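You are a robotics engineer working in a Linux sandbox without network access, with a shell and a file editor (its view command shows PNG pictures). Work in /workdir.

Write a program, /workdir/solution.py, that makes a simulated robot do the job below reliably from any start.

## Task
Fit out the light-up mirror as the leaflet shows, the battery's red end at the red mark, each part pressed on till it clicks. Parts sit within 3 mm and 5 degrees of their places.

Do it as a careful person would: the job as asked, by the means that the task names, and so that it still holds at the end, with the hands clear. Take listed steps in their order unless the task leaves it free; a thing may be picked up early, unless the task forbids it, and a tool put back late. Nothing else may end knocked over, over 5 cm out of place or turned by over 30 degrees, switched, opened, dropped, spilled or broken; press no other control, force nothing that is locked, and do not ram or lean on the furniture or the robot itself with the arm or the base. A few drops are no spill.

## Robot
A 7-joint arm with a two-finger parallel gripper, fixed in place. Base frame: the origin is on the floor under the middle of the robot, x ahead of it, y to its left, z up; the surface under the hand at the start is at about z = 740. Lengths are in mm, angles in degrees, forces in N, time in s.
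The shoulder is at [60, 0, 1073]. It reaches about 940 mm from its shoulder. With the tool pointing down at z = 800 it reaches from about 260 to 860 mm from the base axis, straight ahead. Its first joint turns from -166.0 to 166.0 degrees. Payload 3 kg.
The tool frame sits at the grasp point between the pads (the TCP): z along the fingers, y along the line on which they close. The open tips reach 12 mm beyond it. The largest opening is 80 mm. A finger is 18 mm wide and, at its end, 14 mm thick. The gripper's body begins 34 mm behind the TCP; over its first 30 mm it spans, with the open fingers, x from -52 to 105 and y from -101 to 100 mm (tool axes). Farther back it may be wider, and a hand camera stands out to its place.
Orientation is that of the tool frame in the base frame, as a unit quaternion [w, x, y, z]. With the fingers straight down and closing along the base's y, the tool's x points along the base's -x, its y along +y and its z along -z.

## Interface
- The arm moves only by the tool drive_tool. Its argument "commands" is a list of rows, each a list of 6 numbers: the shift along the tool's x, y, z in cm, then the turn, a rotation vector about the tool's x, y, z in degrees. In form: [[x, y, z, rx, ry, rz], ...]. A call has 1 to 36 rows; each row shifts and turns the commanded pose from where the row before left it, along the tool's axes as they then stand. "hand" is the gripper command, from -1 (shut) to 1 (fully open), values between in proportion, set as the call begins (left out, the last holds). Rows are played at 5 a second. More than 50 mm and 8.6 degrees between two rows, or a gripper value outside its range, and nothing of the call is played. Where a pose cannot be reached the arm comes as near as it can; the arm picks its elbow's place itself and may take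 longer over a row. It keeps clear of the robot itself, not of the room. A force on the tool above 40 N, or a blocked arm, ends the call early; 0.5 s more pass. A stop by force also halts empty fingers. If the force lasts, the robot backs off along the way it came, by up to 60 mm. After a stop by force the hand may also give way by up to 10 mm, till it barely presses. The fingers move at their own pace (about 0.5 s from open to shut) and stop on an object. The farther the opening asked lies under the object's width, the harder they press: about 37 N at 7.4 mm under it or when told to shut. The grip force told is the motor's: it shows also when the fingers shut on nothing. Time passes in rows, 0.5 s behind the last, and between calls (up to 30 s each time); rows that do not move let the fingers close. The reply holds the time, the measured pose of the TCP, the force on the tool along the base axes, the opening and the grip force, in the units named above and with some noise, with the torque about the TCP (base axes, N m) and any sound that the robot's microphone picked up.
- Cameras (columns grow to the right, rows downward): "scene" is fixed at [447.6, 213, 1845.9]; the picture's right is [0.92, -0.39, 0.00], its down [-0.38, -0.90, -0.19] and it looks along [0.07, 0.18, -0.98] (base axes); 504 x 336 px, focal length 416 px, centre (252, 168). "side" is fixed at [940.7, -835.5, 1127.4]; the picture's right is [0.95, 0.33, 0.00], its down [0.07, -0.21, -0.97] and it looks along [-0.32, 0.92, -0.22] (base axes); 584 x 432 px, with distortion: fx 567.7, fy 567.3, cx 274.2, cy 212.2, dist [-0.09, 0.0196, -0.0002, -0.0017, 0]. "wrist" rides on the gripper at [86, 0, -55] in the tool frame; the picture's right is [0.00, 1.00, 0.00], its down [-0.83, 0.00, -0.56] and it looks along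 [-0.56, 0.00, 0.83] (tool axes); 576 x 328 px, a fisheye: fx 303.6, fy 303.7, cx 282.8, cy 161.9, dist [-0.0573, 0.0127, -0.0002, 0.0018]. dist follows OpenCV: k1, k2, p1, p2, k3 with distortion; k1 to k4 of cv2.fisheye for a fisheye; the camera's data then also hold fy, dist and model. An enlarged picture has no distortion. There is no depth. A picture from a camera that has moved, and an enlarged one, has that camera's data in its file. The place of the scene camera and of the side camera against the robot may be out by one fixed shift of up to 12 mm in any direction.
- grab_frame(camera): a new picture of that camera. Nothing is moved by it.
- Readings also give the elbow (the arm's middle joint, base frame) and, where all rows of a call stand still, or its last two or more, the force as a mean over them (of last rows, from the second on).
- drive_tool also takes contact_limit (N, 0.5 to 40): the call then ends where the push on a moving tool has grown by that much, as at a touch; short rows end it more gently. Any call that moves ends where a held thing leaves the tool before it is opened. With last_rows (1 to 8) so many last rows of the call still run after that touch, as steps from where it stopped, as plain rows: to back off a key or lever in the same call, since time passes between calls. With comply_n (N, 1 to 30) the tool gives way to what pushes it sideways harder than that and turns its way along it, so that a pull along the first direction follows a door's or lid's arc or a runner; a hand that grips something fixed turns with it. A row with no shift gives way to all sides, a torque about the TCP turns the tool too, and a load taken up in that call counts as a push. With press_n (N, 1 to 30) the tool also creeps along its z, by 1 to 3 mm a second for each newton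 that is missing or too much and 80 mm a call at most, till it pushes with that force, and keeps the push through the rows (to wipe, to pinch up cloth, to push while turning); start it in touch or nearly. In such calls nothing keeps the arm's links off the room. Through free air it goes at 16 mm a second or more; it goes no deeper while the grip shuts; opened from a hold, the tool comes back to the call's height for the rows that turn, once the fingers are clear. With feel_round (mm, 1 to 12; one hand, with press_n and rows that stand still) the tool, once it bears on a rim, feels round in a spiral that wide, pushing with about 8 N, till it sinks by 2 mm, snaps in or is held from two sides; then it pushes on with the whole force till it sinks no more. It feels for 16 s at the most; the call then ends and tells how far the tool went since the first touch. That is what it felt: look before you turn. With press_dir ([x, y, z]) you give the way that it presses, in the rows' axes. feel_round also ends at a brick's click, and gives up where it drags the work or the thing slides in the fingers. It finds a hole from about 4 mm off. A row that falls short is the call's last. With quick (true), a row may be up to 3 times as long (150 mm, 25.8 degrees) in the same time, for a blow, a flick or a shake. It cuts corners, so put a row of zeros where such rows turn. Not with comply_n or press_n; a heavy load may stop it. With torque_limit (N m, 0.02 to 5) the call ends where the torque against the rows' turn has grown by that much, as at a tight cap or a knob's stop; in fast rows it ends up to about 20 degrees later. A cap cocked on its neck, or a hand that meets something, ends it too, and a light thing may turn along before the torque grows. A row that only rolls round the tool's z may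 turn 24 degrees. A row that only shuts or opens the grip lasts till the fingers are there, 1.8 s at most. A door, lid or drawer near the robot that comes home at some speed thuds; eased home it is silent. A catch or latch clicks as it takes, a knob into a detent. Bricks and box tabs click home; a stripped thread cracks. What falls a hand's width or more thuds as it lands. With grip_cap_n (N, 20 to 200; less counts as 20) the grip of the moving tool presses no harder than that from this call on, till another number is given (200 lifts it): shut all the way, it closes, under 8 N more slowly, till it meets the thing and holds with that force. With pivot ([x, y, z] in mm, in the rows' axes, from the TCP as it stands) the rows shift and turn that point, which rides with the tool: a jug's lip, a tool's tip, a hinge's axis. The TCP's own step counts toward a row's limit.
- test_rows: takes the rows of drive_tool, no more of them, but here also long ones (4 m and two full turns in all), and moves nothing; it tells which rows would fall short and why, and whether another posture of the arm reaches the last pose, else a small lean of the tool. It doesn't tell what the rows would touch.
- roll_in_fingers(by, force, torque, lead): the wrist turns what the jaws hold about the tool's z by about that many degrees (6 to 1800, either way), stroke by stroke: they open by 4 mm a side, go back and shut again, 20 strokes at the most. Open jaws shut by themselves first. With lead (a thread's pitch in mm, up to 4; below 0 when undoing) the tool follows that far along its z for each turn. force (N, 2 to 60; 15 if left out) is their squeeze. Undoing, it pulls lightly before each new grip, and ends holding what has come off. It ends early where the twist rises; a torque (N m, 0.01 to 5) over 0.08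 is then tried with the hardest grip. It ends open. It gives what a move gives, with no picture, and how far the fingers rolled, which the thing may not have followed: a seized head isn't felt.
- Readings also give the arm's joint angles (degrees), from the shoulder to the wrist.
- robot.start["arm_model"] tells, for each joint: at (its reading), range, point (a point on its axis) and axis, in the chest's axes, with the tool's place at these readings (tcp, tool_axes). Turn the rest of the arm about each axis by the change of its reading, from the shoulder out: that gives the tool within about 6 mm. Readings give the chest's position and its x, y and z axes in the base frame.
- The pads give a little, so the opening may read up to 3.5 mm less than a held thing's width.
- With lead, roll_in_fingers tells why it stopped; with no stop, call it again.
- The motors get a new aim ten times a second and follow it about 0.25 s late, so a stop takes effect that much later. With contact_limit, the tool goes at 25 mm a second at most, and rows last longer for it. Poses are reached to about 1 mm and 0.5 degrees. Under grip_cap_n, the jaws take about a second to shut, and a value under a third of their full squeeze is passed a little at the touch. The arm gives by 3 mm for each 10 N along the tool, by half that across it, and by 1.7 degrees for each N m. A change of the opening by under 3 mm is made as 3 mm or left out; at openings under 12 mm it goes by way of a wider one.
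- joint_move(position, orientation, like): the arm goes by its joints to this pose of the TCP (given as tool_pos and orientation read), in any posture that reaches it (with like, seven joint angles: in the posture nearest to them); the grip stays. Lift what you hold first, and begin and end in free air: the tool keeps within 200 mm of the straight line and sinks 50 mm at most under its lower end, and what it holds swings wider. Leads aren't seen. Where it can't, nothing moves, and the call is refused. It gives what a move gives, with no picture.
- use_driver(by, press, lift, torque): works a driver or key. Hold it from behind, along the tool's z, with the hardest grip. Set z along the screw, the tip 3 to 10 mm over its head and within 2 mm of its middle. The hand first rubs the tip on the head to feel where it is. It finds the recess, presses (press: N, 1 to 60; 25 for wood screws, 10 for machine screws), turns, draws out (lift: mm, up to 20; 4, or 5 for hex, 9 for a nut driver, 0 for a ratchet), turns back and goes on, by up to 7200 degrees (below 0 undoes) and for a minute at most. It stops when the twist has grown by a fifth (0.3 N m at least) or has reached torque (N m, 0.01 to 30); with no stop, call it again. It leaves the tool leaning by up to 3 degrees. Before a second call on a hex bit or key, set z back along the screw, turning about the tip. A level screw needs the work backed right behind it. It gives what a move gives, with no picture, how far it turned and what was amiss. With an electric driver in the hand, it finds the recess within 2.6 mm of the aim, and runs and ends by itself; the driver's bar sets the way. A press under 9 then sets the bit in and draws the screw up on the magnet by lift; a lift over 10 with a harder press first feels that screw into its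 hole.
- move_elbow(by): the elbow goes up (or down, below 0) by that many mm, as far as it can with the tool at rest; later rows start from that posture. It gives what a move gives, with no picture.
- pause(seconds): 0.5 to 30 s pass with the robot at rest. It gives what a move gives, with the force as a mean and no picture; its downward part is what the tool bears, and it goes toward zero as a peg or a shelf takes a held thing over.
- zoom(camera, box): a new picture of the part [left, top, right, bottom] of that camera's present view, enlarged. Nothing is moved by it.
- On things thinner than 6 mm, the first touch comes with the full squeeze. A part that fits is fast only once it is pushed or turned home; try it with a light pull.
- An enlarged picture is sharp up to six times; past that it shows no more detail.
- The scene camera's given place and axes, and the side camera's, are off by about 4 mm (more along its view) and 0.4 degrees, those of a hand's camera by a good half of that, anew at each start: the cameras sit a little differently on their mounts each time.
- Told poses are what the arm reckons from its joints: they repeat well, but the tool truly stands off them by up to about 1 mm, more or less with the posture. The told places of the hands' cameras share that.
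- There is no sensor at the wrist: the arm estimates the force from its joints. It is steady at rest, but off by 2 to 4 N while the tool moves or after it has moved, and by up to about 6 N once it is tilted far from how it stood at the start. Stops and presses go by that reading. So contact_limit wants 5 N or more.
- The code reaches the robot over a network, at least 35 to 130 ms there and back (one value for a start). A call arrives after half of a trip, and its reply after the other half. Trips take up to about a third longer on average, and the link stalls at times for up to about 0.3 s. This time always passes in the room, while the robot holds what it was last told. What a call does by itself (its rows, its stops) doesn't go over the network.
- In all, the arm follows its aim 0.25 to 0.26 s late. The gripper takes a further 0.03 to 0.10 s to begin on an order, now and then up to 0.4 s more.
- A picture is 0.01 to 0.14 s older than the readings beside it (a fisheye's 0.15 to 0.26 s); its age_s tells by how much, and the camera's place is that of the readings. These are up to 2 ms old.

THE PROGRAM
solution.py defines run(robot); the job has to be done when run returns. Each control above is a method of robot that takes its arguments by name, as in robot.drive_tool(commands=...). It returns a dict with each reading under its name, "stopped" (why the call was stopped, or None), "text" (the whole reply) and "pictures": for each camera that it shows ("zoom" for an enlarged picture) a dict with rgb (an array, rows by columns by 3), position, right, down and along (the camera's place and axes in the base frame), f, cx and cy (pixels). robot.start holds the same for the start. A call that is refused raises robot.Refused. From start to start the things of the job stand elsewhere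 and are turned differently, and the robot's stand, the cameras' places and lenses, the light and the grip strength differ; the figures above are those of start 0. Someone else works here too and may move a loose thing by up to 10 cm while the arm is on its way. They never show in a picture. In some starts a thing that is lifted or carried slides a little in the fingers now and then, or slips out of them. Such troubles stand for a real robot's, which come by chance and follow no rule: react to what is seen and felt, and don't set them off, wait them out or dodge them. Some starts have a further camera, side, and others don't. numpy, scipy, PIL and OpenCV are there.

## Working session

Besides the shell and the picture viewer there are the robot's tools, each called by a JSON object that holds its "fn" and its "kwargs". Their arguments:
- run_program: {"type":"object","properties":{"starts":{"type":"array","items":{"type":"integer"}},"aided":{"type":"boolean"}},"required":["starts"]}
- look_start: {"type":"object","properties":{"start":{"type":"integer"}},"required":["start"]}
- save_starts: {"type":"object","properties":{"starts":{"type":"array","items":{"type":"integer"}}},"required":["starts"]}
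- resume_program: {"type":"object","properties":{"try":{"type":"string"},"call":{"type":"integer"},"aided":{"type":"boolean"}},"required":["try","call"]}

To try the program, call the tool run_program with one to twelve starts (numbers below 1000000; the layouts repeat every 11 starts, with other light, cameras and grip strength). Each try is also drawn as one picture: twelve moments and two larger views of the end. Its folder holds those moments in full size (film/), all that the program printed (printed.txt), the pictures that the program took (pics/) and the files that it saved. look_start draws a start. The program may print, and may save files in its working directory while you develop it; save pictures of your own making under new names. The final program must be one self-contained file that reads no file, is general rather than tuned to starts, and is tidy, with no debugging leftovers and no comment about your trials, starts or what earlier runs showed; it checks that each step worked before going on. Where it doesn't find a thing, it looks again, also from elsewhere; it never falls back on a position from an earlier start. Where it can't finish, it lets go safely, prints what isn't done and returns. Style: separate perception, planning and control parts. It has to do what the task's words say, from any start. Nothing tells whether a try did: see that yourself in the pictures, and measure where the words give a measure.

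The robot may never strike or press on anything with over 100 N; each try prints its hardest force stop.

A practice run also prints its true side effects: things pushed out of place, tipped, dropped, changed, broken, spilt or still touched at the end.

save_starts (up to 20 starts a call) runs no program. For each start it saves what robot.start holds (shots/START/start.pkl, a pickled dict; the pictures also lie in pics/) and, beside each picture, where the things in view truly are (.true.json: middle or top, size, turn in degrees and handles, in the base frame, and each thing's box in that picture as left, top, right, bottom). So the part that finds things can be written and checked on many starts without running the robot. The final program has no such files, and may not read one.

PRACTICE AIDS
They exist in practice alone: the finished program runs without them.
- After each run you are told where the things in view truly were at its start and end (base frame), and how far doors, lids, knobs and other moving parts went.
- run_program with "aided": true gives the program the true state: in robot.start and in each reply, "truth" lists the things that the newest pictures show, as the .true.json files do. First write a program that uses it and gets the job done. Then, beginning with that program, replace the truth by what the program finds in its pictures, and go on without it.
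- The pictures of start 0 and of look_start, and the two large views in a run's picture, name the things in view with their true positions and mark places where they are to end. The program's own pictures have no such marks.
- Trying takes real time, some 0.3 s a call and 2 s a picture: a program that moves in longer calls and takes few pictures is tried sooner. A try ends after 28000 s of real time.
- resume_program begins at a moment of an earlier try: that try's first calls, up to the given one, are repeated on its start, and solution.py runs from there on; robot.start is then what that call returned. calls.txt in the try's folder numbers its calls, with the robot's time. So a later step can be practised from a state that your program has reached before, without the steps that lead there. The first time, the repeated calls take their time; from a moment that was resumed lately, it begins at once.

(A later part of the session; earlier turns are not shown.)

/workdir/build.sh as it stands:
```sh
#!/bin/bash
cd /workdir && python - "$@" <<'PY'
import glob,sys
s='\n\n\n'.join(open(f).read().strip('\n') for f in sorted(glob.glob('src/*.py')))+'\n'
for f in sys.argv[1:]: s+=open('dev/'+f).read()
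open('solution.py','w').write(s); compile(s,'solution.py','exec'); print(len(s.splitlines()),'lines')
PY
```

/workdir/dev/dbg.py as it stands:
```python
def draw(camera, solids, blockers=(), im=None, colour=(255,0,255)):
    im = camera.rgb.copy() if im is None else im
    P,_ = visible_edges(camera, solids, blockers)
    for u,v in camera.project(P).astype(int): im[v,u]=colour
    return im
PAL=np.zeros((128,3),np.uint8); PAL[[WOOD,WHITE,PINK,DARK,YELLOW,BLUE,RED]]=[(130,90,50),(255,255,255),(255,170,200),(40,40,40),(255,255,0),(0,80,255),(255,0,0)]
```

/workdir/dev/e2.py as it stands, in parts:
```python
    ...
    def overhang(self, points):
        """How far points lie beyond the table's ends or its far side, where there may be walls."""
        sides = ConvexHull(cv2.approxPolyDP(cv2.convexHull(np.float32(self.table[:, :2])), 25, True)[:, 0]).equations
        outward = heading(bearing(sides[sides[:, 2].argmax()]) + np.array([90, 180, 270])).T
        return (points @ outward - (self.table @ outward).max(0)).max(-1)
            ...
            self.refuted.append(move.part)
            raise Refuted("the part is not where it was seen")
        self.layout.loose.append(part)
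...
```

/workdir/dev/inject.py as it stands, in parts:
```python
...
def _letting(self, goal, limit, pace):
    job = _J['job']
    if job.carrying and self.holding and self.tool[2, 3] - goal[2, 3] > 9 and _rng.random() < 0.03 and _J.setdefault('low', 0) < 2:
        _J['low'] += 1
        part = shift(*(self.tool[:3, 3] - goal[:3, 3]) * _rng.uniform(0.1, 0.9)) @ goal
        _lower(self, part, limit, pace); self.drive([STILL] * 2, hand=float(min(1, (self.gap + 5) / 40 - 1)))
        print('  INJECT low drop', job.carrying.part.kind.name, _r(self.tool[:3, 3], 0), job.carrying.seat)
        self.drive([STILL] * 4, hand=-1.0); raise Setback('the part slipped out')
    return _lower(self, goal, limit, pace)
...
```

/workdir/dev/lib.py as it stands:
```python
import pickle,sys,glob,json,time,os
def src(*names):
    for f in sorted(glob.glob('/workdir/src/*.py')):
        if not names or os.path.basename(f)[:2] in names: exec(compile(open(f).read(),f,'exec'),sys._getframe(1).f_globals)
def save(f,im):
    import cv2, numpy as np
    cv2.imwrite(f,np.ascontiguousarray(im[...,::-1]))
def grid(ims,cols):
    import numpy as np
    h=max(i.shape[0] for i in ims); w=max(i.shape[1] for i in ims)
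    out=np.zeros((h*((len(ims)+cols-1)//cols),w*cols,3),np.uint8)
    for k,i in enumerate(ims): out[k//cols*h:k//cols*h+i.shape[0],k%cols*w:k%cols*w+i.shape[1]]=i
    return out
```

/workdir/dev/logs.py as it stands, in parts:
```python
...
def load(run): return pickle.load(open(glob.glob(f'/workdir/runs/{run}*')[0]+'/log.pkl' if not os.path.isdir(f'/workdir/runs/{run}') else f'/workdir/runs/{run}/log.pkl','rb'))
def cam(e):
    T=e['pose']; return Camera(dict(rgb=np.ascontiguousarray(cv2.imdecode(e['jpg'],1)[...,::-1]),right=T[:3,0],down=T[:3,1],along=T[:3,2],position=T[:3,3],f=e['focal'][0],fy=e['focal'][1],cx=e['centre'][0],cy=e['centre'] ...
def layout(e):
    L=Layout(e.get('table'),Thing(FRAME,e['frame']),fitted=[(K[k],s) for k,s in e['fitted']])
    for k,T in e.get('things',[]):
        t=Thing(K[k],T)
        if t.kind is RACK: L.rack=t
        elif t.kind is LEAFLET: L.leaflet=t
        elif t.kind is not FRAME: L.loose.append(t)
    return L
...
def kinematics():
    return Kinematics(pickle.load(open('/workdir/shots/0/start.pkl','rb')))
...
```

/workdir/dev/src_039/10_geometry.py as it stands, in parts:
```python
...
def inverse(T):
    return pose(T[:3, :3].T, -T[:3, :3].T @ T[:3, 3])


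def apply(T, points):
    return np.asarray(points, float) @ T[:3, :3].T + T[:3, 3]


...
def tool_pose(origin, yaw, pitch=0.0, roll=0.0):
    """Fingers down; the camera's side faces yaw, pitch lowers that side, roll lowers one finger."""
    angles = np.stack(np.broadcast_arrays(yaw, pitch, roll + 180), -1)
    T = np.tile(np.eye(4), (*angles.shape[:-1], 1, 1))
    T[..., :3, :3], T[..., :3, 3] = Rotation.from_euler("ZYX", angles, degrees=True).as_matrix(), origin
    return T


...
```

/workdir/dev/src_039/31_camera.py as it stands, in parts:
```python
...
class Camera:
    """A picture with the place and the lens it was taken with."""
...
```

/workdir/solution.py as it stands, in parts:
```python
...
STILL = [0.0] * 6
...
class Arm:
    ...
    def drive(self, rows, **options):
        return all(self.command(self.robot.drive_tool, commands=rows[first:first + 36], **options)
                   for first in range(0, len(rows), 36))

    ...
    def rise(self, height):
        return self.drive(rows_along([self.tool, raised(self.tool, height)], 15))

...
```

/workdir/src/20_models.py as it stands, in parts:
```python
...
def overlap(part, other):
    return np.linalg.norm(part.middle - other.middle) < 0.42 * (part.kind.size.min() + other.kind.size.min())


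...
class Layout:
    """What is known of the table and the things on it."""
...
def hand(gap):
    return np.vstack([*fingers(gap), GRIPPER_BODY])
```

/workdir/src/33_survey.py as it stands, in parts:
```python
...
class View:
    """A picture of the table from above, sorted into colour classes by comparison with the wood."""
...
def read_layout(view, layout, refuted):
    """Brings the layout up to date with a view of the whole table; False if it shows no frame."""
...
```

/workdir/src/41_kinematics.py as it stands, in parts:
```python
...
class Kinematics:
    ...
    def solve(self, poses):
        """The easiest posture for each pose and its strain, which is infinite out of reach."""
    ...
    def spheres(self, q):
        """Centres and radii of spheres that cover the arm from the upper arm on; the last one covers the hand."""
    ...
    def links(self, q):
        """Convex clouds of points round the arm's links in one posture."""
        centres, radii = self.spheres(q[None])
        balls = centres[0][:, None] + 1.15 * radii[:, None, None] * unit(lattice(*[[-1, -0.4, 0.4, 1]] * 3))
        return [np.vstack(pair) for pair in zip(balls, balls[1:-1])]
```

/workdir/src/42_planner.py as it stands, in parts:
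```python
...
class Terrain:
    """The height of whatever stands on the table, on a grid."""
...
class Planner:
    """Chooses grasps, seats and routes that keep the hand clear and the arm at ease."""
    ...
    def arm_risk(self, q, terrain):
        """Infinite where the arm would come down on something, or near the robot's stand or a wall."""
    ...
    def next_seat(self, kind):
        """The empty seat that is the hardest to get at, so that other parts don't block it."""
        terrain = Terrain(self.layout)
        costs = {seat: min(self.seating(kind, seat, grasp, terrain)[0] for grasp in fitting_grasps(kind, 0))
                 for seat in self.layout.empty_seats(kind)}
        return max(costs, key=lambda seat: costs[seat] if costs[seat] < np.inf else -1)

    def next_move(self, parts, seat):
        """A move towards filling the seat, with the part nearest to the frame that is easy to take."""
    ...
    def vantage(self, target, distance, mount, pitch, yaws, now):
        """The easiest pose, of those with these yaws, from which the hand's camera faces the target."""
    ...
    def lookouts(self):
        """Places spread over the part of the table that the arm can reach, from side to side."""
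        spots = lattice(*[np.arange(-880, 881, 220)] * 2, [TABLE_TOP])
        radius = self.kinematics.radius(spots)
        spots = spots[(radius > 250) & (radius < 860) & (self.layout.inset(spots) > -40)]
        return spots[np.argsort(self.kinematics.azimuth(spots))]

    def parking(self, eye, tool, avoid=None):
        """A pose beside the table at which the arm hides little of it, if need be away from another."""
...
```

```bash
cd /workdir/dev; cat > t60.py <<'E'
from logs import *
import time
kin=kinematics()
for run,idx in [('047_start602',[54,55,59]),('047_start604',[40]),('047_start601',[50,62]),('047_start603',[86,90]),('047_start608',[58,111]),('038_start400',[0]),('038_start405',[0]),('047_start610',[0])]:
    g=load(run)
    for i in idx:
        e=g[i]; L=layout(e); old=list(L.loose); t=time.time()
        arm=[*kin.links(e['q_arm']),apply(e['tool'],hand(80))]
        read_layout(View(cam(e),L.table,arm),L,[])
        new=[(p.kind.name,p.rest,np.round(p.middle).tolist()) for p in L.loose if not any(o.kind is p.kind and overlap(o,p) for o in old)]
        gone=[(p.kind.name,p.rest,np.round(p.middle).tolist()) for p in old if not any(o.kind is p.kind and overlap(o,p) for o in L.loose)]
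        print(run,i,'new',new,'gone',gone,'%.1fs'%(time.time()-t))
E
python t60.py
```

```text
047_start602 54 new [('lamp', 1, [166.0, 560.0, 754.0])] gone [] 7.4s
047_start602 55 new [('lamp', 1, [166.0, 560.0, 754.0])] gone [] 6.8s
047_start602 59 new [('lamp', 1, [167.0, 560.0, 754.0])] gone [] 6.5s
047_start604 40 new [] gone [] 6.8s
047_start601 50 new [] gone [] 7.9s
047_start601 62 new [] gone [] 7.0s
047_start603 86 new [] gone [] 3.7s
047_start603 90 new [] gone [] 3.9s
047_start608 58 new [('lamp', 0, [267.0, 552.0, 775.0])] gone [] 5.8s
047_start608 111 new [('globe', 0, [319.0, 730.0, 758.0]), ('globe', 0, [269.0, 718.0, 758.0])] gone [] 4.0s
038_start400 0 new [] gone [] 7.6s
038_start405 0 new [] gone [] 7.3s
047_start610 0 new [] gone [] 8.3s
```

```bash
cd /workdir/dev; cat > t61.py <<'E'
from logs import *
import time
st=pickle.load(open('/workdir/shots/0/start.pkl','rb')); mount=inverse(tool_pose(st['tool_pos'],180))@Camera(st['pictures']['wrist']).pose
kin=kinematics(); real=Layout.overhang
for s in map(int,sys.argv[1:]):
    g=load('047_start%d'%s); sv=[x for x in g if x['tag']=='survey']; L=layout(sv[1]); P=Planner(kin,L); out=[]
    ends=sorted(L.loose,key=lambda p:-L.overhang(p.middle))[:3]
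    for p in ends:
        seat=P.next_seat(p.kind); c=[]
        for f in (real,lambda self,pts:np.full(pts.shape[:-1],-999.)):
            Layout.overhang=f; m=P.next_move([p],seat); c.append(round(m.cost,1) if m else None)
        Layout.overhang=real; out.append((p.kind.name,round(L.overhang(p.middle)),*c))
    parks=[]
    for av in (None,sv[0]['tool']):
        T=P.parking(cam(sv[0]).eye,sv[0]['tool'],av); q=kin.solve([T])[0]; parks.append(float(P.arm_risk(q,Terrain(L))[0]))
    sp=P.lookouts(); ok=[P.vantage(x,330,mount,-30,np.arange(0,360,20),sv[0]['tool']) for x in sp]
    far=max((L.overhang(kin.spheres(kin.solve([T])[0])[0])+kin.spheres(kin.solve([T])[0])[1]).max() for T in ok if T is not None)
    print(s,out,'park',np.round(parks,1),'lookouts',sum(T is not None for T in ok),'/',len(sp),'far',round(far),flush=True)
E
python t61.py 600 601 602 603 604 605 > /tmp/a.txt & python t61.py 606 607 608 609 610 > /tmp/b.txt; wait; cat /tmp/a.txt /tmp/b.txt
```

```text
600 [('lamp', -248, np.float64(4.0), np.float64(4.0)), ('globe', -261, np.float64(2.6), np.float64(2.6)), ('lamp', -281, np.float64(3.6), np.float64(3.6))] park [0. 0.] lookouts 16 / 16 far -13
601 [('lamp', -212, np.float64(1.8), np.float64(1.8)), ('lamp', -261, np.float64(2.9), np.float64(2.9)), ('globe', -281, np.float64(2.7), np.float64(2.7))] park [0. 0.] lookouts 14 / 14 far 89
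602 [('lamp', -117, np.float64(2.5), np.float64(2.5)), ('lamp', -138, np.float64(2.9), np.float64(2.9)), ('lamp', -233, np.float64(3.6), np.float64(3.5))] park [0. 0.] lookouts 10 / 10 far 96
603 [('globe', -239, np.float64(2.5), np.float64(2.5)), ('battery', -265, np.float64(0.7), np.float64(0.7)), ('lamp', -322, np.float64(2.5), np.float64(2.5))] park [0. 0.] lookouts 14 / 14 far -30
604 [('lamp', -182, np.float64(3.2), np.float64(3.2)), ('lamp', -192, np.float64(4.0), np.float64(4.0)), ('lamp', -232, np.float64(4.0), np.float64(4.0))] park [0. 0.] lookouts 15 / 15 far 26
605 [('lamp', -239, np.float64(3.0), np.float64(3.0)), ('lamp', -289, np.float64(4.6), np.float64(4.6)), ('globe', -293, np.float64(2.6), np.float64(2.6))] park [0. 0.] lookouts 11 / 11 far -13
606 [('button', -231, np.float64(0.3), np.float64(0.3)), ('globe', -266, np.float64(2.6), np.float64(2.6)), ('lamp', -281, np.float64(4.0), np.float64(4.0))] park [0. 0.] lookouts 11 / 11 far -16
607 [('lamp', -172, np.float64(2.5), np.float64(2.5)), ('globe', -209, np.float64(4.3), np.float64(4.3)), ('knob', -244, np.float64(0.3), np.float64(0.3))] park [0. 0.] lookouts 11 / 11 far 87
608 [('lamp', -222, np.float64(5.0), np.float64(5.0)), ('lamp', -273, np.float64(3.4), np.float64(3.4)), ('globe', -281, np.float64(2.9), np.float64(2.9))] park [0. 0.] lookouts 16 / 16 far 44
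609 [('lamp', -268, np.float64(2.6), np.float64(2.6)), ('knob', -283, np.float64(1.8), np.float64(1.8)), ('globe', -307, np.float64(2.6), np.float64(2.6))] park [0. 0.] lookouts 16 / 16 far 27
610 [('globe', -221, np.float64(2.6), np.float64(2.6)), ('button', -269, np.float64(15.9), np.float64(15.9)), ('lamp', -298, np.float64(2.7), np.float64(2.7))] park [0. 0.] lookouts 17 / 17 far 60
```

```bash
cd /workdir && python - <<'E'
s=open('dev/inject.py').read()
s=s.replace("""job.carrying.seat)
        self.drive([STILL] * 4, hand=-1.0); raise""","""job.carrying.seat)
        self.rise(45); self.drive([STILL] * 4, hand=-1.0); raise""")
open('dev/inject.py','w').write(s)
E
./build.sh hooks.py inject.py && python -c "import ast;ast.parse(open('solution.py').read())" && python -m pyflakes solution.py 2>/dev/null | head; awk 'length>120' src/*.py
```

```text
2183 lines
```

{"fn": "run_program", "kwargs": {"starts": [700,701,702,703,704,705,706,707,708,709,710]}}

```text
start 700: the program ran to its end; ended at 2198 s after 1041 calls; force stops 0; side effects: none; picture: runs/048_start700/film.png
truly, at the start (base frame, mm): mirror frame middle [680.0, 31.0, 759.0], turned 174.0 degrees; plug-in lamp middle [462.0, -215.0, 748.0], turned -96.0 degrees; frosted globe middle [829.0, 278.0, 758.0], turned -114.0 degrees; plug-in lamp middle [601.0, -460.0, 748.0], turned -121.0 degrees; frosted globe middle [782.0, 366.0, 758.0], turned -71.0 degrees; plug-in lamp middle [488.0, -265.0, 748.0], turned 42.0 degrees; frosted globe middle [545.0, 371.0, 758.0], turned 145.0 degrees; plug-in lamp middle [794.0, -361.0, 748.0], turned 4.0 degrees; frosted globe middle [425.0, -13.0, 758.0], turned -35.0 degrees; plug-in lamp middle [511.0, -159.0, 748.0], turned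 134.0 degrees; frosted globe middle [459.0, 184.0, 758.0], turned 142.0 degrees; plug-in lamp middle [552.0, -404.0, 748.0], turned -153.0 degrees; frosted globe middle [555.0, 224.0, 758.0], turned -148.0 degrees; plug-in lamp middle [644.0, -147.0, 748.0], turned 173.0 degrees; frosted globe middle [678.0, 311.0, 758.0], turned -6.0 degrees; plug-in lamp middle [711.0, -197.0, 748.0], turned 61.0 degrees
truly, at the end (base frame, mm): mirror frame middle [680.0, 30.0, 759.0], turned 174.0 degrees; plug-in lamp middle [631.0, -65.0, 782.0], turned -50.0 degrees; frosted globe middle [554.0, -57.0, 789.0], turned -125.0 degrees; plug-in lamp middle [562.0, 16.0, 782.0], turned -4.0 degrees; frosted globe middle [562.0, 16.0, 789.0], turned -96.0 degrees; plug-in lamp middle [708.0, -73.0, 782.0], turned -37.0 degrees; frosted globe middle [569.0, 88.0, 789.0], turned -96.0 degrees; plug-in lamp middle [554.0, -57.0, 782.0], turned 70.0 degrees; frosted globe middle [792.0, -9.0, 789.0], turned -84.0 degrees; plug-in lamp middle [785.0, -81.0, 782.0], turned -96.0 degrees; frosted globe middle [800.0, 64.0, 789.0], turned 24.0 degrees; plug-in lamp middle [569.0, 88.0, 782.0], turned -4.0 degrees; frosted globe middle [785.0, -81.0, 789.0], turned -171.0 degrees; plug-in lamp middle [800.0, 64.0, 782.0], turned 104.0 degrees; frosted globe middle [708.0, -73.0, 789.0], turned 174.0 degrees; plug-in lamp middle [792.0, -9.0, 782.0], turned -64.0 degrees
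                                                                                                                                                                                                                                                                                                                                                                                                                                                                                                                                                                                                                                                                                                                                                                                                                                                                                                                                                                                                                                                                                                                                                                                                                                                                                                                                                                                                                                                                                                                                                                                                                                                                                                                                                                                                                                                                                                                                                                                                                                                                                                                                                                                                                                                                                                                                                                                                                                                                                                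                                                          
END fitted 20 sim 2198 real 3282 cpu 299

start 701: the program ran to its end; ended at 2388 s after 1236 calls; force stops 0; side effects: none; picture: runs/048_start701/film.png
truly, at the start (base frame, mm): mirror frame middle [396.0, 467.0, 759.0], turned -45.0 degrees; plug-in lamp middle [774.0, 203.0, 748.0], turned -79.0 degrees; frosted globe middle [277.0, 725.0, 758.0], turned 113.0 degrees; plug-in lamp middle [518.0, 80.0, 748.0], turned -103.0 degrees; frosted globe middle [246.0, 592.0, 758.0], turned -116.0 degrees; plug-in lamp middle [721.0, 120.0, 748.0], turned 5.0 degrees; frosted globe middle [253.0, 840.0, 758.0], turned 126.0 degrees; plug-in lamp middle [489.0, 120.0, 748.0], turned -26.0 degrees; frosted globe middle [212.0, 393.0, 758.0], turned 77.0 degrees; plug-in lamp middle [531.0, 237.0, 748.0], turned -142.0 degrees; frosted globe middle [174.0, 637.0, 758.0], turned -67.0 degrees; plug-in lamp middle [554.0, 202.0, 748.0], turned -104.0 degrees; frosted globe middle [142.0, 712.0, 758.0], turned 35.0 degrees; plug-in lamp middle [449.0, 222.0, 748.0], turned -101.0 degrees; frosted globe middle [81.0, 566.0, 758.0], turned 25.0 degrees; plug-in lamp middle [611.0, 435.0, 748.0], turned 49.0 degrees
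truly, at the end (base frame, mm): mirror frame middle [396.0, 467.0, 759.0], turned -45.0 degrees; plug-in lamp middle [446.0, 353.0, 782.0], turned -1.0 degrees; frosted globe middle [549.0, 456.0, 789.0], turned 55.0 degrees; plug-in lamp middle [549.0, 456.0, 782.0], turned -44.0 degrees; frosted globe middle [495.0, 511.0, 789.0], turned -89.0 degrees; plug-in lamp middle [498.0, 404.0, 782.0], turned -2.0 degrees; frosted globe middle [498.0, 404.0, 789.0], turned -90.0 degrees; plug-in lamp middle [440.0, 566.0, 782.0], turned -2.0 degrees; frosted globe middle [440.0, 566.0, 789.0], turned -105.0 degrees; plug-in lamp middle [495.0, 511.0, 782.0], turned -28.0 degrees; frosted globe middle [385.0, 620.0, 789.0], turned -105.0 degrees; plug-in lamp middle [385.0, 620.0, 782.0], turned -13.0 degrees; frosted globe middle [282.0, 517.0, 789.0], turned -14.0 degrees; plug-in lamp middle [282.0, 517.0, 782.0], turned 14.0 degrees; frosted globe middle [333.0, 568.0, 789.0], turned -134.0 degrees; plug-in lamp middle [333.0, 568.0, 782.0], turned 30.0 degrees
                                                                                                                                                                                                                                                                                                                                                                                                                                                                                                                                                                                                                                                                                                                                                                                                                                                                                                                                                                                                                                                                                                                                                                                                                                                                                                                                                                         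                                                                                                                                                                                                                                                                                                                                                                                                                                                                                                                                                                                                                                                                                                                                                                                                                                                                                                                                                                                                                                                                                                                                                                                 
END fitted 20 sim 2388 real 3571 cpu 464

start 702: the program ran to its end; ended at 1772 s after 845 calls; force stops 0; side effects: none; picture: runs/048_start702/film.png
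truly, at the start (base frame, mm): mirror frame middle [589.0, -108.0, 759.0], turned -91.0 degrees; plug-in lamp middle [714.0, -380.0, 748.0], turned 100.0 degrees; frosted globe middle [696.0, 111.0, 758.0], turned 145.0 degrees; plug-in lamp middle [450.0, -419.0, 748.0], turned -169.0 degrees; frosted globe middle [714.0, 182.0, 758.0], turned -107.0 degrees; plug-in lamp middle [363.0, -393.0, 748.0], turned 156.0 degrees; frosted globe middle [423.0, 131.0, 758.0], turned 158.0 degrees; plug-in lamp middle [353.0, -314.0, 748.0], turned 130.0 degrees; frosted globe middle [451.0, 215.0, 758.0], turned -72.0 degrees; plug-in lamp middle [484.0, -298.0, 748.0], turned -117.0 degrees; frosted globe middle [389.0, 32.0, 758.0], turned -101.0 degrees; plug-in lamp middle [701.0, -292.0, 748.0], turned 22.0 degrees; frosted globe middle [594.0, 366.0, 758.0], turned 139.0 degrees; plug-in lamp middle [526.0, -479.0, 748.0], turned -28.0 degrees; frosted globe middle [530.0, 112.0, 758.0], turned 63.0 degrees; plug-in lamp middle [411.0, -159.0, 748.0], turned -143.0 degrees
truly, at the end (base frame, mm): mirror frame middle [590.0, -108.0, 759.0], turned -91.0 degrees; plug-in lamp middle [688.0, -227.0, 782.0], turned -48.0 degrees; frosted globe middle [542.0, -223.0, 789.0], turned -136.0 degrees; plug-in lamp middle [693.0, 5.0, 782.0], turned 152.0 degrees; frosted globe middle [689.0, -150.0, 789.0], turned -137.0 degrees; plug-in lamp middle [542.0, -223.0, 782.0], turned -47.0 degrees; frosted globe middle [693.0, 5.0, 789.0], turned -121.0 degrees; plug-in lamp middle [620.0, 7.0, 782.0], turned 1.0 degrees; frosted globe middle [691.0, -72.0, 789.0], turned -151.0 degrees; plug-in lamp middle [547.0, 9.0, 782.0], turned -64.0 degrees; frosted globe middle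 [615.0, -225.0, 789.0], turned -136.0 degrees; plug-in lamp middle [691.0, -72.0, 782.0], turned -62.0 degrees; frosted globe middle [688.0, -227.0, 789.0], turned -136.0 degrees; plug-in lamp middle [689.0, -150.0, 782.0], turned -30.0 degrees; frosted globe middle [547.0, 9.0, 789.0], turned -106.0 degrees; plug-in lamp middle [615.0, -225.0, 782.0], turned 179.0 degrees
                                                                                                                                                                                                                                                                                                                                                                                                                                                                                                                                                                                                                                                                                                                                                                                                                                                                                                                                                                                                                                                                                                                                                                                                                                                                                                                                                                                                                                                                                                                                                                                                                                                                                                                                                                                                                                                                                                                                                                                                                                                                                                       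                                                                                                                                                                                                                                                                                                                                                                                                                                                   
END fitted 20 sim 1772 real 2677 cpu 217

start 703: the program ran to its end; ended at 1817 s after 847 calls; force stops 0; side effects: none; picture: runs/048_start703/film.png
truly, at the start (base frame, mm): mirror frame middle [431.0, 361.0, 759.0], turned -45.0 degrees; plug-in lamp middle [703.0, -50.0, 748.0], turned -100.0 degrees; frosted globe middle [213.0, 654.0, 758.0], turned -137.0 degrees; plug-in lamp middle [486.0, 125.0, 748.0], turned -116.0 degrees; frosted globe middle [480.0, 636.0, 758.0], turned -42.0 degrees; plug-in lamp middle [810.0, 126.0, 748.0], turned 4.0 degrees; frosted globe middle [391.0, 720.0, 758.0], turned -14.0 degrees; plug-in lamp middle [780.0, 41.0, 748.0], turned 177.0 degrees; frosted globe middle [193.0, 427.0, 758.0], turned 114.0 degrees; plug-in lamp middle [431.0, 99.0, 748.0], turned 138.0 degrees; frosted globe middle [210.0, 513.0, 758.0], turned 35.0 degrees; plug-in lamp middle [625.0, 299.0, 748.0], turned -56.0 degrees; frosted globe middle [244.0, 575.0, 758.0], turned -71.0 degrees; plug-in lamp middle [502.0, 25.0, 748.0], turned -110.0 degrees; frosted globe middle [107.0, 495.0, 758.0], turned -99.0 degrees; plug-in lamp middle [537.0, 209.0, 748.0], turned 177.0 degrees
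truly, at the end (base frame, mm): mirror frame middle [431.0, 361.0, 759.0], turned -45.0 degrees; plug-in lamp middle [474.0, 459.0, 782.0], turned 30.0 degrees; frosted globe middle [420.0, 513.0, 789.0], turned -45.0 degrees; plug-in lamp middle [584.0, 349.0, 782.0], turned 2.0 degrees; frosted globe middle [529.0, 404.0, 789.0], turned -44.0 degrees; plug-in lamp middle [532.0, 298.0, 782.0], turned 0.0 degrees; frosted globe middle [474.0, 459.0, 789.0], turned -75.0 degrees; plug-in lamp middle [368.0, 462.0, 782.0], turned 45.0 degrees; frosted globe middle [481.0, 246.0, 789.0], turned -90.0 degrees; plug-in lamp middle [481.0, 246.0, 782.0], turned 0.0 degrees; frosted globe middle [317.0, 410.0, 789.0], turned -60.0 degrees; plug-in lamp middle [317.0, 410.0, 782.0], turned 13.0 degrees; frosted globe middle [532.0, 298.0, 789.0], turned -89.0 degrees; plug-in lamp middle [420.0, 513.0, 782.0], turned -1.0 degrees; frosted globe middle [368.0, 462.0, 789.0], turned -59.0 degrees; plug-in lamp middle [529.0, 404.0, 782.0], turned -168.0 degrees
                                                                                                                                                                                                                                                                                                                                                                                                                                                                                                                                                                                                                                                                                                                                                                                                                                                                                                                                                                                                                                                                                                                                                                                                                                                                                                                                                                               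                                                                                                                                                                                                                                                                                                                                                                                                                                                                                                                                                                                                                                                                                                                                                                                                                                                                                                                                                                                                                                                                                                                                                                           
END fitted 20 sim 1817 real 2764 cpu 210

start 704: the program ran to its end; ended at 2892 s after 1395 calls; force stops 0; side effects: none; picture: runs/048_start704/film.png
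truly, at the start (base frame, mm): mirror frame middle [490.0, 362.0, 759.0], turned -45.0 degrees; plug-in lamp middle [826.0, 284.0, 748.0], turned -123.0 degrees; frosted globe middle [182.0, 628.0, 758.0], turned -36.0 degrees; plug-in lamp middle [799.0, 314.0, 748.0], turned 9.0 degrees; frosted globe middle [448.0, 645.0, 758.0], turned -162.0 degrees; plug-in lamp middle [789.0, 258.0, 748.0], turned 116.0 degrees; frosted globe middle [424.0, 569.0, 758.0], turned -65.0 degrees; plug-in lamp middle [875.0, 145.0, 748.0], turned 33.0 degrees; frosted globe middle [264.0, 482.0, 758.0], turned 39.0 degrees; plug-in lamp middle [628.0, 143.0, 748.0], turned -24.0 degrees; frosted globe middle [118.0, 519.0, 758.0], turned -45.0 degrees; plug-in lamp middle [756.0, 383.0, 748.0], turned -46.0 degrees; frosted globe middle [525.0, 593.0, 758.0], turned 107.0 degrees; plug-in lamp middle [800.0, 0.0, 748.0], turned -99.0 degrees; frosted globe middle [347.0, 595.0, 758.0], turned -106.0 degrees; plug-in lamp middle [886.0, 214.0, 748.0], turned 39.0 degrees
truly, at the end (base frame, mm): mirror frame middle [494.0, 362.0, 759.0], turned -46.0 degrees; plug-in lamp middle [542.0, 247.0, 782.0], turned -1.0 degrees; frosted globe middle [484.0, 515.0, 789.0], turned -48.0 degrees; plug-in lamp middle [593.0, 404.0, 782.0], turned 2.0 degrees; frosted globe middle [542.0, 247.0, 789.0], turned -91.0 degrees; plug-in lamp middle [432.0, 464.0, 782.0], turned 44.0 degrees; frosted globe middle [593.0, 404.0, 789.0], turned 170.0 degrees; plug-in lamp middle [538.0, 460.0, 782.0], turned 6.0 degrees; frosted globe middle [380.0, 412.0, 789.0], turned -65.0 degrees; plug-in lamp middle [646.0, 349.0, 782.0], turned 124.0 degrees; frosted globe middle [538.0, 460.0, 789.0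], turned -76.0 degrees; plug-in lamp middle [380.0, 412.0, 782.0], turned -133.0 degrees; frosted globe middle [646.0, 349.0, 789.0], turned -91.0 degrees; plug-in lamp middle [594.0, 298.0, 782.0], turned 28.0 degrees; frosted globe middle [432.0, 464.0, 789.0], turned 155.0 degrees; plug-in lamp middle [484.0, 515.0, 782.0], turned -39.0 degrees
                                                                                                                                                                                                                                                                                                                                                                                                                                                                                                                                                                                                                                                                                                                                                                                                                                                                                                                                                                                                                                                                                                                                                                                                                                                                                                                                                                                                                                                                                                                                                                                                                                                                                                                                                                                                                                                                                                                                                                                                                                                                                                                                 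                                                                                                                                                                                                                                                                                                                                                                                                                         
END fitted 20 sim 2892 real 4243 cpu 506

start 705: the program ran to its end; ended at 1964 s after 925 calls; force stops 0; side effects: none; picture: runs/048_start705/film.png
truly, at the start (base frame, mm): mirror frame middle [483.0, 350.0, 759.0], turned -116.0 degrees; plug-in lamp middle [541.0, 46.0, 748.0], turned 152.0 degrees; frosted globe middle [259.0, 443.0, 758.0], turned 133.0 degrees; plug-in lamp middle [832.0, 87.0, 748.0], turned 158.0 degrees; frosted globe middle [414.0, 592.0, 758.0], turned 24.0 degrees; plug-in lamp middle [848.0, 258.0, 748.0], turned -179.0 degrees; frosted globe middle [169.0, 660.0, 758.0], turned -45.0 degrees; plug-in lamp middle [658.0, -53.0, 748.0], turned 40.0 degrees; frosted globe middle [291.0, 526.0, 758.0], turned 153.0 degrees; plug-in lamp middle [630.0, 33.0, 748.0], turned 31.0 degrees; frosted globe middle [325.0, 606.0, 758.0], turned -52.0 degrees; plug-in lamp middle [592.0, 166.0, 748.0], turned 93.0 degrees; frosted globe middle [165.0, 466.0, 758.0], turned -33.0 degrees; plug-in lamp middle [601.0, 88.0, 748.0], turned -82.0 degrees; frosted globe middle [356.0, 680.0, 758.0], turned 126.0 degrees; plug-in lamp middle [705.0, -33.0, 748.0], turned -137.0 degrees
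truly, at the end (base frame, mm): mirror frame middle [484.0, 350.0, 759.0], turned -116.0 degrees; plug-in lamp middle [559.0, 443.0, 782.0], turned -56.0 degrees; frosted globe middle [523.0, 202.0, 789.0], turned -116.0 degrees; plug-in lamp middle [523.0, 202.0, 782.0], turned -8.0 degrees; frosted globe middle [457.0, 234.0, 789.0], turned -101.0 degrees; plug-in lamp middle [392.0, 266.0, 782.0], turned -15.0 degrees; frosted globe middle [591.0, 341.0, 789.0], turned -116.0 degrees; plug-in lamp middle [557.0, 271.0, 782.0], turned 169.0 degrees; frosted globe middle [557.0, 271.0, 789.0], turned -116.0 degrees; plug-in lamp middle [457.0, 234.0, 782.0], turned -16.0 degrees; frosted globe middle [392.0, 266.0, 789.0], turned -26.0 degrees; plug-in lamp middle [591.0, 341.0, 782.0], turned 4.0 degrees; frosted globe middle [559.0, 443.0, 789.0], turned -86.0 degrees; plug-in lamp middle [625.0, 411.0, 782.0], turned -49.0 degrees; frosted globe middle [494.0, 475.0, 789.0], turned -26.0 degrees; plug-in lamp middle [494.0, 475.0, 782.0], turned 19.0 degrees
                                                                                                                                                                                                                                                                                                                                                                                                                                                                                                                                                                                                                                                                                                                                                                                                                                                                                                                                                                                                                                                                                                                                                                                                                                                                                                                                                                     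                                                                                                                                                                                                                                                                                                                                                                                                                                                                                                                                                                                                                                                                                                                                                                                                                                                                                                                                                                                                                                                                                                                                                                                     
END fitted 20 sim 1964 real 2960 cpu 283

start 706: the program ran to its end; ended at 1967 s after 990 calls; force stops 0; side effects: none; picture: runs/048_start706/film.png
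truly, at the start (base frame, mm): mirror frame middle [409.0, 447.0, 759.0], turned 46.0 degrees; plug-in lamp middle [646.0, 486.0, 748.0], turned -53.0 degrees; frosted globe middle [616.0, 547.0, 758.0], turned 172.0 degrees; plug-in lamp middle [464.0, 260.0, 748.0], turned -55.0 degrees; frosted globe middle [358.0, 692.0, 758.0], turned -136.0 degrees; plug-in lamp middle [617.0, 154.0, 748.0], turned 79.0 degrees; frosted globe middle [115.0, 816.0, 758.0], turned 62.0 degrees; plug-in lamp middle [572.0, 211.0, 748.0], turned 11.0 degrees; frosted globe middle [450.0, 698.0, 758.0], turned -3.0 degrees; plug-in lamp middle [728.0, 128.0, 748.0], turned 141.0 degrees; frosted globe middle [202.0, 628.0, 758.0], turned -29.0 degrees; plug-in lamp middle [522.0, 314.0, 748.0], turned 133.0 degrees; frosted globe middle [255.0, 577.0, 758.0], turned 178.0 degrees; plug-in lamp middle [601.0, 349.0, 748.0], turned 98.0 degrees; frosted globe middle [168.0, 755.0, 758.0], turned -57.0 degrees; plug-in lamp middle [508.0, 235.0, 748.0], turned 71.0 degrees
truly, at the end (base frame, mm): mirror frame middle [410.0, 449.0, 759.0], turned 46.0 degrees; plug-in lamp middle [258.0, 435.0, 782.0], turned 15.0 degrees; frosted globe middle [362.0, 333.0, 789.0], turned -59.0 degrees; plug-in lamp middle [419.0, 601.0, 782.0], turned -15.0 degrees; frosted globe middle [310.0, 384.0, 789.0], turned -45.0 degrees; plug-in lamp middle [310.0, 384.0, 782.0], turned 14.0 degrees; frosted globe middle [524.0, 500.0, 789.0], turned -74.0 degrees; plug-in lamp middle [362.0, 333.0, 782.0], turned -117.0 degrees; frosted globe middle [419.0, 601.0, 789.0], turned 70.0 degrees; plug-in lamp middle [365.0, 546.0, 782.0], turned -174.0 degrees; frosted globe middle [311.0, 490.0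, 789.0], turned -59.0 degrees; plug-in lamp middle [471.0, 551.0, 782.0], turned -16.0 degrees; frosted globe middle [258.0, 435.0, 789.0], turned -59.0 degrees; plug-in lamp middle [311.0, 490.0, 782.0], turned 135.0 degrees; frosted globe middle [471.0, 551.0, 789.0], turned -74.0 degrees; plug-in lamp middle [524.0, 500.0, 782.0], turned -14.0 degrees
                                                                                                                                                                                                                                                                                                                                                                                                                                                                                                                                                                                                                                                                                                                                                                                                                                                                                                                                                                                                                                                                                                                                                                                                                                                                                                                                                                                                                                                                                                                                                                                                                                                                                                                                                                                                                                                                                                                                                                                                                                                                                                                          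                                                                                                                                                                                                                                                                                                                                                                                                                                
END fitted 20 sim 1967 real 2915 cpu 224

start 707: the program ran to its end; ended at 1933 s after 954 calls; force stops 0; side effects: none; picture: runs/048_start707/film.png
truly, at the start (base frame, mm): mirror frame middle [416.0, 292.0, 759.0], turned -34.0 degrees; plug-in lamp middle [493.0, 37.0, 748.0], turned -8.0 degrees; frosted globe middle [370.0, 535.0, 763.0], turned -40.0 degrees; plug-in lamp middle [569.0, 82.0, 748.0], turned -99.0 degrees; frosted globe middle [530.0, 488.0, 758.0], turned -154.0 degrees; plug-in lamp middle [583.0, 409.0, 748.0], turned 14.0 degrees; frosted globe middle [303.0, 719.0, 758.0], turned 99.0 degrees; plug-in lamp middle [611.0, 143.0, 748.0], turned 166.0 degrees; frosted globe middle [309.0, 558.0, 758.0], turned 143.0 degrees; plug-in lamp middle [877.0, 227.0, 748.0], turned 41.0 degrees; frosted globe middle [346.0, 626.0, 758.0], turned 156.0 degrees; plug-in lamp middle [873.0, 135.0, 748.0], turned 165.0 degrees; frosted globe middle [453.0, 569.0, 758.0], turned 80.0 degrees; plug-in lamp middle [652.0, 359.0, 748.0], turned -11.0 degrees; frosted globe middle [280.0, 467.0, 758.0], turned -116.0 degrees; plug-in lamp middle [642.0, 95.0, 748.0], turned 59.0 degrees
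truly, at the end (base frame, mm): mirror frame middle [417.0, 291.0, 759.0], turned -34.0 degrees; plug-in lamp middle [335.0, 378.0, 782.0], turned -3.0 degrees; frosted globe middle [295.0, 318.0, 789.0], turned -104.0 degrees; plug-in lamp middle [505.0, 353.0, 782.0], turned 60.0 degrees; frosted globe middle [569.0, 310.0, 789.0], turned -78.0 degrees; plug-in lamp middle [376.0, 439.0, 782.0], turned 13.0 degrees; frosted globe middle [505.0, 353.0, 789.0], turned -69.0 degrees; plug-in lamp middle [295.0, 318.0, 782.0], turned 149.0 degrees; frosted globe middle [528.0, 249.0, 789.0], turned -94.0 degrees; plug-in lamp middle [528.0, 249.0, 782.0], turned -6.0 degrees; frosted globe middle [440.0, 396.0, 789.0], turned -64.0 degrees; plug-in lamp middle [569.0, 310.0, 782.0], turned 10.0 degrees; frosted globe middle [488.0, 189.0, 789.0], turned -94.0 degrees; plug-in lamp middle [488.0, 189.0, 782.0], turned -2.0 degrees; frosted globe middle [335.0, 378.0, 789.0], turned -49.0 degrees; plug-in lamp middle [440.0, 396.0, 782.0], turned 28.0 degrees
                                                                                                                                                                                                                                                                                                                                                                                                                                                                                                                                                                                                                                                                                                                                                                                                                                                                                                                                                                                                                                                                                                                                                                                                                                                                                                                                                                            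                                                                                                                                                                                                                                                                                                                                                                                                                                                                                                                                                                                                                                                                                                                                                                                                                                                                                                                                                                                                                                                                                                                                                                              
END fitted 20 sim 1932 real 2907 cpu 250

start 708: the program ran to its end; ended at 1839 s after 870 calls; force stops 0; side effects: none; picture: runs/048_start708/film.png
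truly, at the start (base frame, mm): mirror frame middle [396.0, 396.0, 759.0], turned -45.0 degrees; plug-in lamp middle [625.0, 141.0, 748.0], turned -113.0 degrees; frosted globe middle [485.0, 563.0, 758.0], turned -51.0 degrees; plug-in lamp middle [808.0, 314.0, 748.0], turned 49.0 degrees; frosted globe middle [222.0, 604.0, 758.0], turned -108.0 degrees; plug-in lamp middle [556.0, 523.0, 748.0], turned -126.0 degrees; frosted globe middle [111.0, 678.0, 758.0], turned -126.0 degrees; plug-in lamp middle [536.0, 7.0, 748.0], turned 143.0 degrees; frosted globe middle [258.0, 811.0, 758.0], turned -97.0 degrees; plug-in lamp middle [734.0, 299.0, 748.0], turned 86.0 degrees; frosted globe middle [199.0, 515.0, 758.0], turned -177.0 degrees; plug-in lamp middle [474.0, 182.0, 748.0], turned -132.0 degrees; frosted globe middle [318.0, 634.0, 758.0], turned -57.0 degrees; plug-in lamp middle [788.0, 156.0, 748.0], turned -116.0 degrees; frosted globe middle [305.0, 236.0, 758.0], turned -29.0 degrees; plug-in lamp middle [631.0, 72.0, 748.0], turned -151.0 degrees
truly, at the end (base frame, mm): mirror frame middle [392.0, 396.0, 759.0], turned -46.0 degrees; plug-in lamp middle [439.0, 280.0, 782.0], turned 30.0 degrees; frosted globe middle [439.0, 280.0, 789.0], turned -77.0 degrees; plug-in lamp middle [491.0, 437.0, 782.0], turned 17.0 degrees; frosted globe middle [491.0, 437.0, 789.0], turned -76.0 degrees; plug-in lamp middle [437.0, 493.0, 782.0], turned 51.0 degrees; frosted globe middle [383.0, 549.0, 789.0], turned -46.0 degrees; plug-in lamp middle [383.0, 549.0, 782.0], turned 28.0 degrees; frosted globe middle [544.0, 381.0, 789.0], turned 104.0 degrees; plug-in lamp middle [331.0, 498.0, 782.0], turned 60.0 degrees; frosted globe middle [491.0,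 331.0, 789.0], turned -76.0 degrees; plug-in lamp middle [278.0, 448.0, 782.0], turned 58.0 degrees; frosted globe middle [331.0, 498.0, 789.0], turned -61.0 degrees; plug-in lamp middle [544.0, 381.0, 782.0], turned 32.0 degrees; frosted globe middle [278.0, 448.0, 789.0], turned -62.0 degrees; plug-in lamp middle [491.0, 331.0, 782.0], turned 15.0 degrees
                                                                                                                                                                                                                                                                                                                                                                                                                                                                                                                                                                                                                                                                                                                                                                                                                                                                                                                                                                                                                                                                                                                                                                                                                                                                                                                                                                                                                                                                                                                                                                                                                                                                                                                                                                                                                                                                                                                                                                                                                                                                                                                       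                                                                                                                                                                                                                                                                                                                                                                                                                                   
END fitted 20 sim 1839 real 2770 cpu 208

start 709: the program ran to its end; ended at 1599 s after 765 calls; force stops 0; side effects: none; picture: runs/048_start709/film.png
truly, at the start (base frame, mm): mirror frame middle [461.0, 399.0, 759.0], turned -142.0 degrees; plug-in lamp middle [814.0, 137.0, 748.0], turned 6.0 degrees; frosted globe middle [74.0, 689.0, 758.0], turned 166.0 degrees; plug-in lamp middle [479.0, 17.0, 748.0], turned 13.0 degrees; frosted globe middle [265.0, 571.0, 758.0], turned -159.0 degrees; plug-in lamp middle [577.0, 159.0, 748.0], turned 31.0 degrees; frosted globe middle [212.0, 479.0, 758.0], turned -167.0 degrees; plug-in lamp middle [398.0, 121.0, 748.0], turned 13.0 degrees; frosted globe middle [156.0, 387.0, 758.0], turned 66.0 degrees; plug-in lamp middle [665.0, 18.0, 748.0], turned -32.0 degrees; frosted globe middle [152.0, 611.0, 758.0], turned -29.0 degrees; plug-in lamp middle [570.0, -7.0, 748.0], turned 92.0 degrees; frosted globe middle [396.0, 754.0, 758.0], turned -114.0 degrees; plug-in lamp middle [530.0, 179.0, 748.0], turned 162.0 degrees; frosted globe middle [351.0, 600.0, 758.0], turned 34.0 degrees; plug-in lamp middle [498.0, 123.0, 748.0], turned 86.0 degrees
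truly, at the end (base frame, mm): mirror frame middle [462.0, 399.0, 759.0], turned -142.0 degrees; plug-in lamp middle [554.0, 344.0, 782.0], turned 23.0 degrees; frosted globe middle [615.0, 392.0, 789.0], turned -83.0 degrees; plug-in lamp middle [432.0, 249.0, 782.0], turned -7.0 degrees; frosted globe middle [432.0, 249.0, 789.0], turned -86.0 degrees; plug-in lamp middle [526.0, 507.0, 782.0], turned 10.0 degrees; frosted globe middle [387.0, 307.0, 789.0], turned -52.0 degrees; plug-in lamp middle [570.0, 449.0, 782.0], turned -22.0 degrees; frosted globe middle [493.0, 296.0, 789.0], turned -81.0 degrees; plug-in lamp middle [493.0, 296.0, 782.0], turned -6.0 degrees; frosted globe middle [554.0, 344.0, 789.0], turned -82.0 degrees; plug-in lamp middle [387.0, 307.0, 782.0], turned 46.0 degrees; frosted globe middle [526.0, 507.0, 789.0], turned -82.0 degrees; plug-in lamp middle [615.0, 392.0, 782.0], turned -22.0 degrees; frosted globe middle [342.0, 364.0, 789.0], turned -67.0 degrees; plug-in lamp middle [342.0, 364.0, 782.0], turned 116.0 degrees
                                                                                                                                                                                                                                                                                                                                                                                                                                                                                                                                                                                                                                                                                                                                                                                                                                                                                                                                                                                                                                                                                                                                                                                                                                                                                                                                                                          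                                                                                                                                                                                                                                                                                                                                                                                                                                                                                                                                                                                                                                                                                                                                                                                                                                                                                                                                                                                                                                                                                                                                                                                
END fitted 20 sim 1599 real 2405 cpu 177

start 710: the program ran to its end; ended at 2437 s after 1316 calls; force stops 0; side effects: mirror battery on the floor; picture: runs/048_start710/film.png
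truly, at the start (base frame, mm): mirror frame middle [526.0, 304.0, 759.0], turned -55.0 degrees; plug-in lamp middle [856.0, 176.0, 748.0], turned -165.0 degrees; frosted globe middle [247.0, 356.0, 758.0], turned -86.0 degrees; plug-in lamp middle [425.0, 119.0, 748.0], turned -114.0 degrees; frosted globe middle [398.0, 593.0, 758.0], turned 51.0 degrees; plug-in lamp middle [693.0, -55.0, 748.0], turned 102.0 degrees; frosted globe middle [212.0, 624.0, 758.0], turned -169.0 degrees; plug-in lamp middle [797.0, 6.0, 748.0], turned -39.0 degrees; frosted globe middle [311.0, 396.0, 758.0], turned 125.0 degrees; plug-in lamp middle [784.0, 325.0, 748.0], turned -20.0 degrees; frosted globe middle [249.0, 474.0, 758.0], turned 27.0 degrees; plug-in lamp middle [867.0, 13.0, 748.0], turned -100.0 degrees; frosted globe middle [434.0, 705.0, 758.0], turned 74.0 degrees; plug-in lamp middle [710.0, 28.0, 748.0], turned -65.0 degrees; frosted globe middle [160.0, 391.0, 758.0], turned 167.0 degrees; plug-in lamp middle [771.0, -36.0, 748.0], turned -27.0 degrees
truly, at the end (base frame, mm): mirror frame middle [528.0, 304.0, 759.0], turned -55.0 degrees; plug-in lamp middle [676.0, 267.0, 782.0], turned -14.0 degrees; frosted globe middle [616.0, 225.0, 789.0], turned -101.0 degrees; plug-in lamp middle [484.0, 415.0, 782.0], turned 5.0 degrees; frosted globe middle [484.0, 415.0, 789.0], turned -61.0 degrees; plug-in lamp middle [543.0, 457.0, 782.0], turned 5.0 degrees; frosted globe middle [676.0, 267.0, 789.0], turned -85.0 degrees; plug-in lamp middle [588.0, 394.0, 782.0], turned -25.0 degrees; frosted globe middle [424.0, 373.0, 789.0], turned -71.0 degrees; plug-in lamp middle [616.0, 225.0, 782.0], turned -70.0 degrees; frosted globe middle [588.0, 394.0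, 789.0], turned -85.0 degrees; plug-in lamp middle [557.0, 183.0, 782.0], turned 32.0 degrees; frosted globe middle [632.0, 330.0, 789.0], turned -85.0 degrees; plug-in lamp middle [424.0, 373.0, 782.0], turned 32.0 degrees; frosted globe middle [543.0, 457.0, 789.0], turned -56.0 degrees; plug-in lamp middle [632.0, 330.0, 782.0], turned -42.0 degrees
                                                                                                                                                                                                                                                                                                                                                                                                                                                                                                                                                                                                                                                                                                                                                                                                                                                                                                                                                                                                                                                                                                                                                                                                                                                                                                                                                                                                                                                                                                                                                                                                                                                                                                                                                                                                                                                                                                                                                                                                                                                                                                                            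                                                                                                                                                                                                                                                                                                                                                                                                                              
END fitted 16 sim 2437 real 3528 cpu 455
```

```bash
cd /workdir; grep -n -A7 -m2 "pick battery" runs/048_start710/printed.txt | cut -c1-170; for s in 700 701 702 703 704 705 706 707 708 709; do echo -n "$s: inj $(grep -c -E 'INJECT (low )?drop' runs/048_start$s/printed.txt) sweeps $(grep -c SWEEP runs/048_start$s/printed.txt) | "; grep -E '^(lamp|globe|battery|cover|button|knob|Stopped|Traceback|Not)' runs/048_start$s/printed.txt | sed 's/the part//; s/was seen//' | sort | uniq -c | awk '{$1=$1; printf "%s; ", $0}'; echo; done
```

```text
245:t1545 pick battery [484.0, 50.0] pitch -15 gap 41 cost 0.9 -> (0, -100, 17.0)
246-   gap 27.3 38.4
247-  INJECT drop battery [464.0, 148.0, 847.0]
248-     {'hand': -1.0} [464.4, 147.7, 847.6] F [-0.2, -0.5, -0.8] gap 0.0 thud, thud 
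249-battery: the part slipped out
250-  #88 survey True [0, 0, 0, 1, 1, 1] odd [] [525.8, 304.1, 753.0]
251-  #89 frame [-0.0, -2.1, -0.1] [0.0, 0.0, -0.0] q0.98
252-  #90 sits [0.8, -0.8, -1.2] q0.69
--
269:t1682 pick battery [642.0, 85.0] pitch -54 gap 67 cost 47.9 -> [250.0, 345.0]
270-battery: the fingers did not close on the part
271-  #97 survey True [0, 0, 0, 1, 1, 1] odd [] [525.8, 304.1, 753.0]
272-  #98 survey True [0, 0, 0, 1, 1, 1] odd [] [525.8, 304.1, 753.0]
273-  #99 survey True [0, 0, 0, 1, 1, 1] odd [] [525.8, 304.1, 753.0]
274-  SWEEP 1729.1
275-     marking 0.014 facing 0.90
276-  #100 examine battery 3 [637.1, 90.3] moved [-1.3, 14.5, 12.3] 172 q0.52
700: inj 6 sweeps 1 | 1 battery: slipped out; 1 cover: is not where it; 1 globe: is not where it; 2 globe: slipped out; 1 globe: the frame is not where it was; 1 knob: slipped out; 1 knob: the frame is not where it was; 2 lamp: slipped out; 2 lamp: the frame is not where it was; 
701: inj 5 sweeps 6 | 2 battery: slipped out; 13 cover: is not where it; 1 cover: slipped out; 3 cover: no way to take it was found; 4 cover: none that can be taken is to be seen; 1 globe: the fingers did not close on; 2 lamp: slipped out; 
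702: inj 5 sweeps 1 | 1 cover: slipped out; 1 knob: slipped out; 3 lamp: slipped out; 1 lamp: the frame is not where it was; 
703: inj 4 sweeps 0 | 1 cover: slipped out; 2 globe: the frame is not where it was; 3 lamp: slipped out; 
704: inj 8 sweeps 1 | 1 battery: the frame is not where it was; 1 button: is not where it; 1 button: slipped out; 1 cover: slipped out; 1 globe: is not where it; 2 globe: slipped out; 1 globe: no click was heard; 5 globe: the frame is not where it was; 1 knob: slipped out; 1 lamp: is not where it; 4 lamp: slipped out; 1 lamp: the arm did not get there; 4 lamp: the frame is not where it was; 
705: inj 7 sweeps 1 | 1 battery: the frame is not where it was; 1 button: slipped out; 2 globe: slipped out; 4 lamp: slipped out; 
706: inj 8 sweeps 1 | 2 battery: slipped out; 1 cover: slipped out; 1 globe: slipped out; 1 knob: slipped out; 1 knob: the frame is not where it was; 3 lamp: slipped out; 1 lamp: the fingers did not close on; 1 lamp: the frame is not where it was; 
707: inj 7 sweeps 1 | 1 button: the arm did not get there; 2 globe: slipped out; 1 knob: slipped out; 1 lamp: is not where it; 4 lamp: slipped out; 
708: inj 4 sweeps 1 | 1 battery: no way to take it was found; 1 button: the frame is not where it was; 1 globe: slipped out; 1 globe: the frame is not where it was; 3 lamp: slipped out; 
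709: inj 4 sweeps 1 | 3 globe: slipped out; 1 knob: slipped out; 1 lamp: is not where it; 
```

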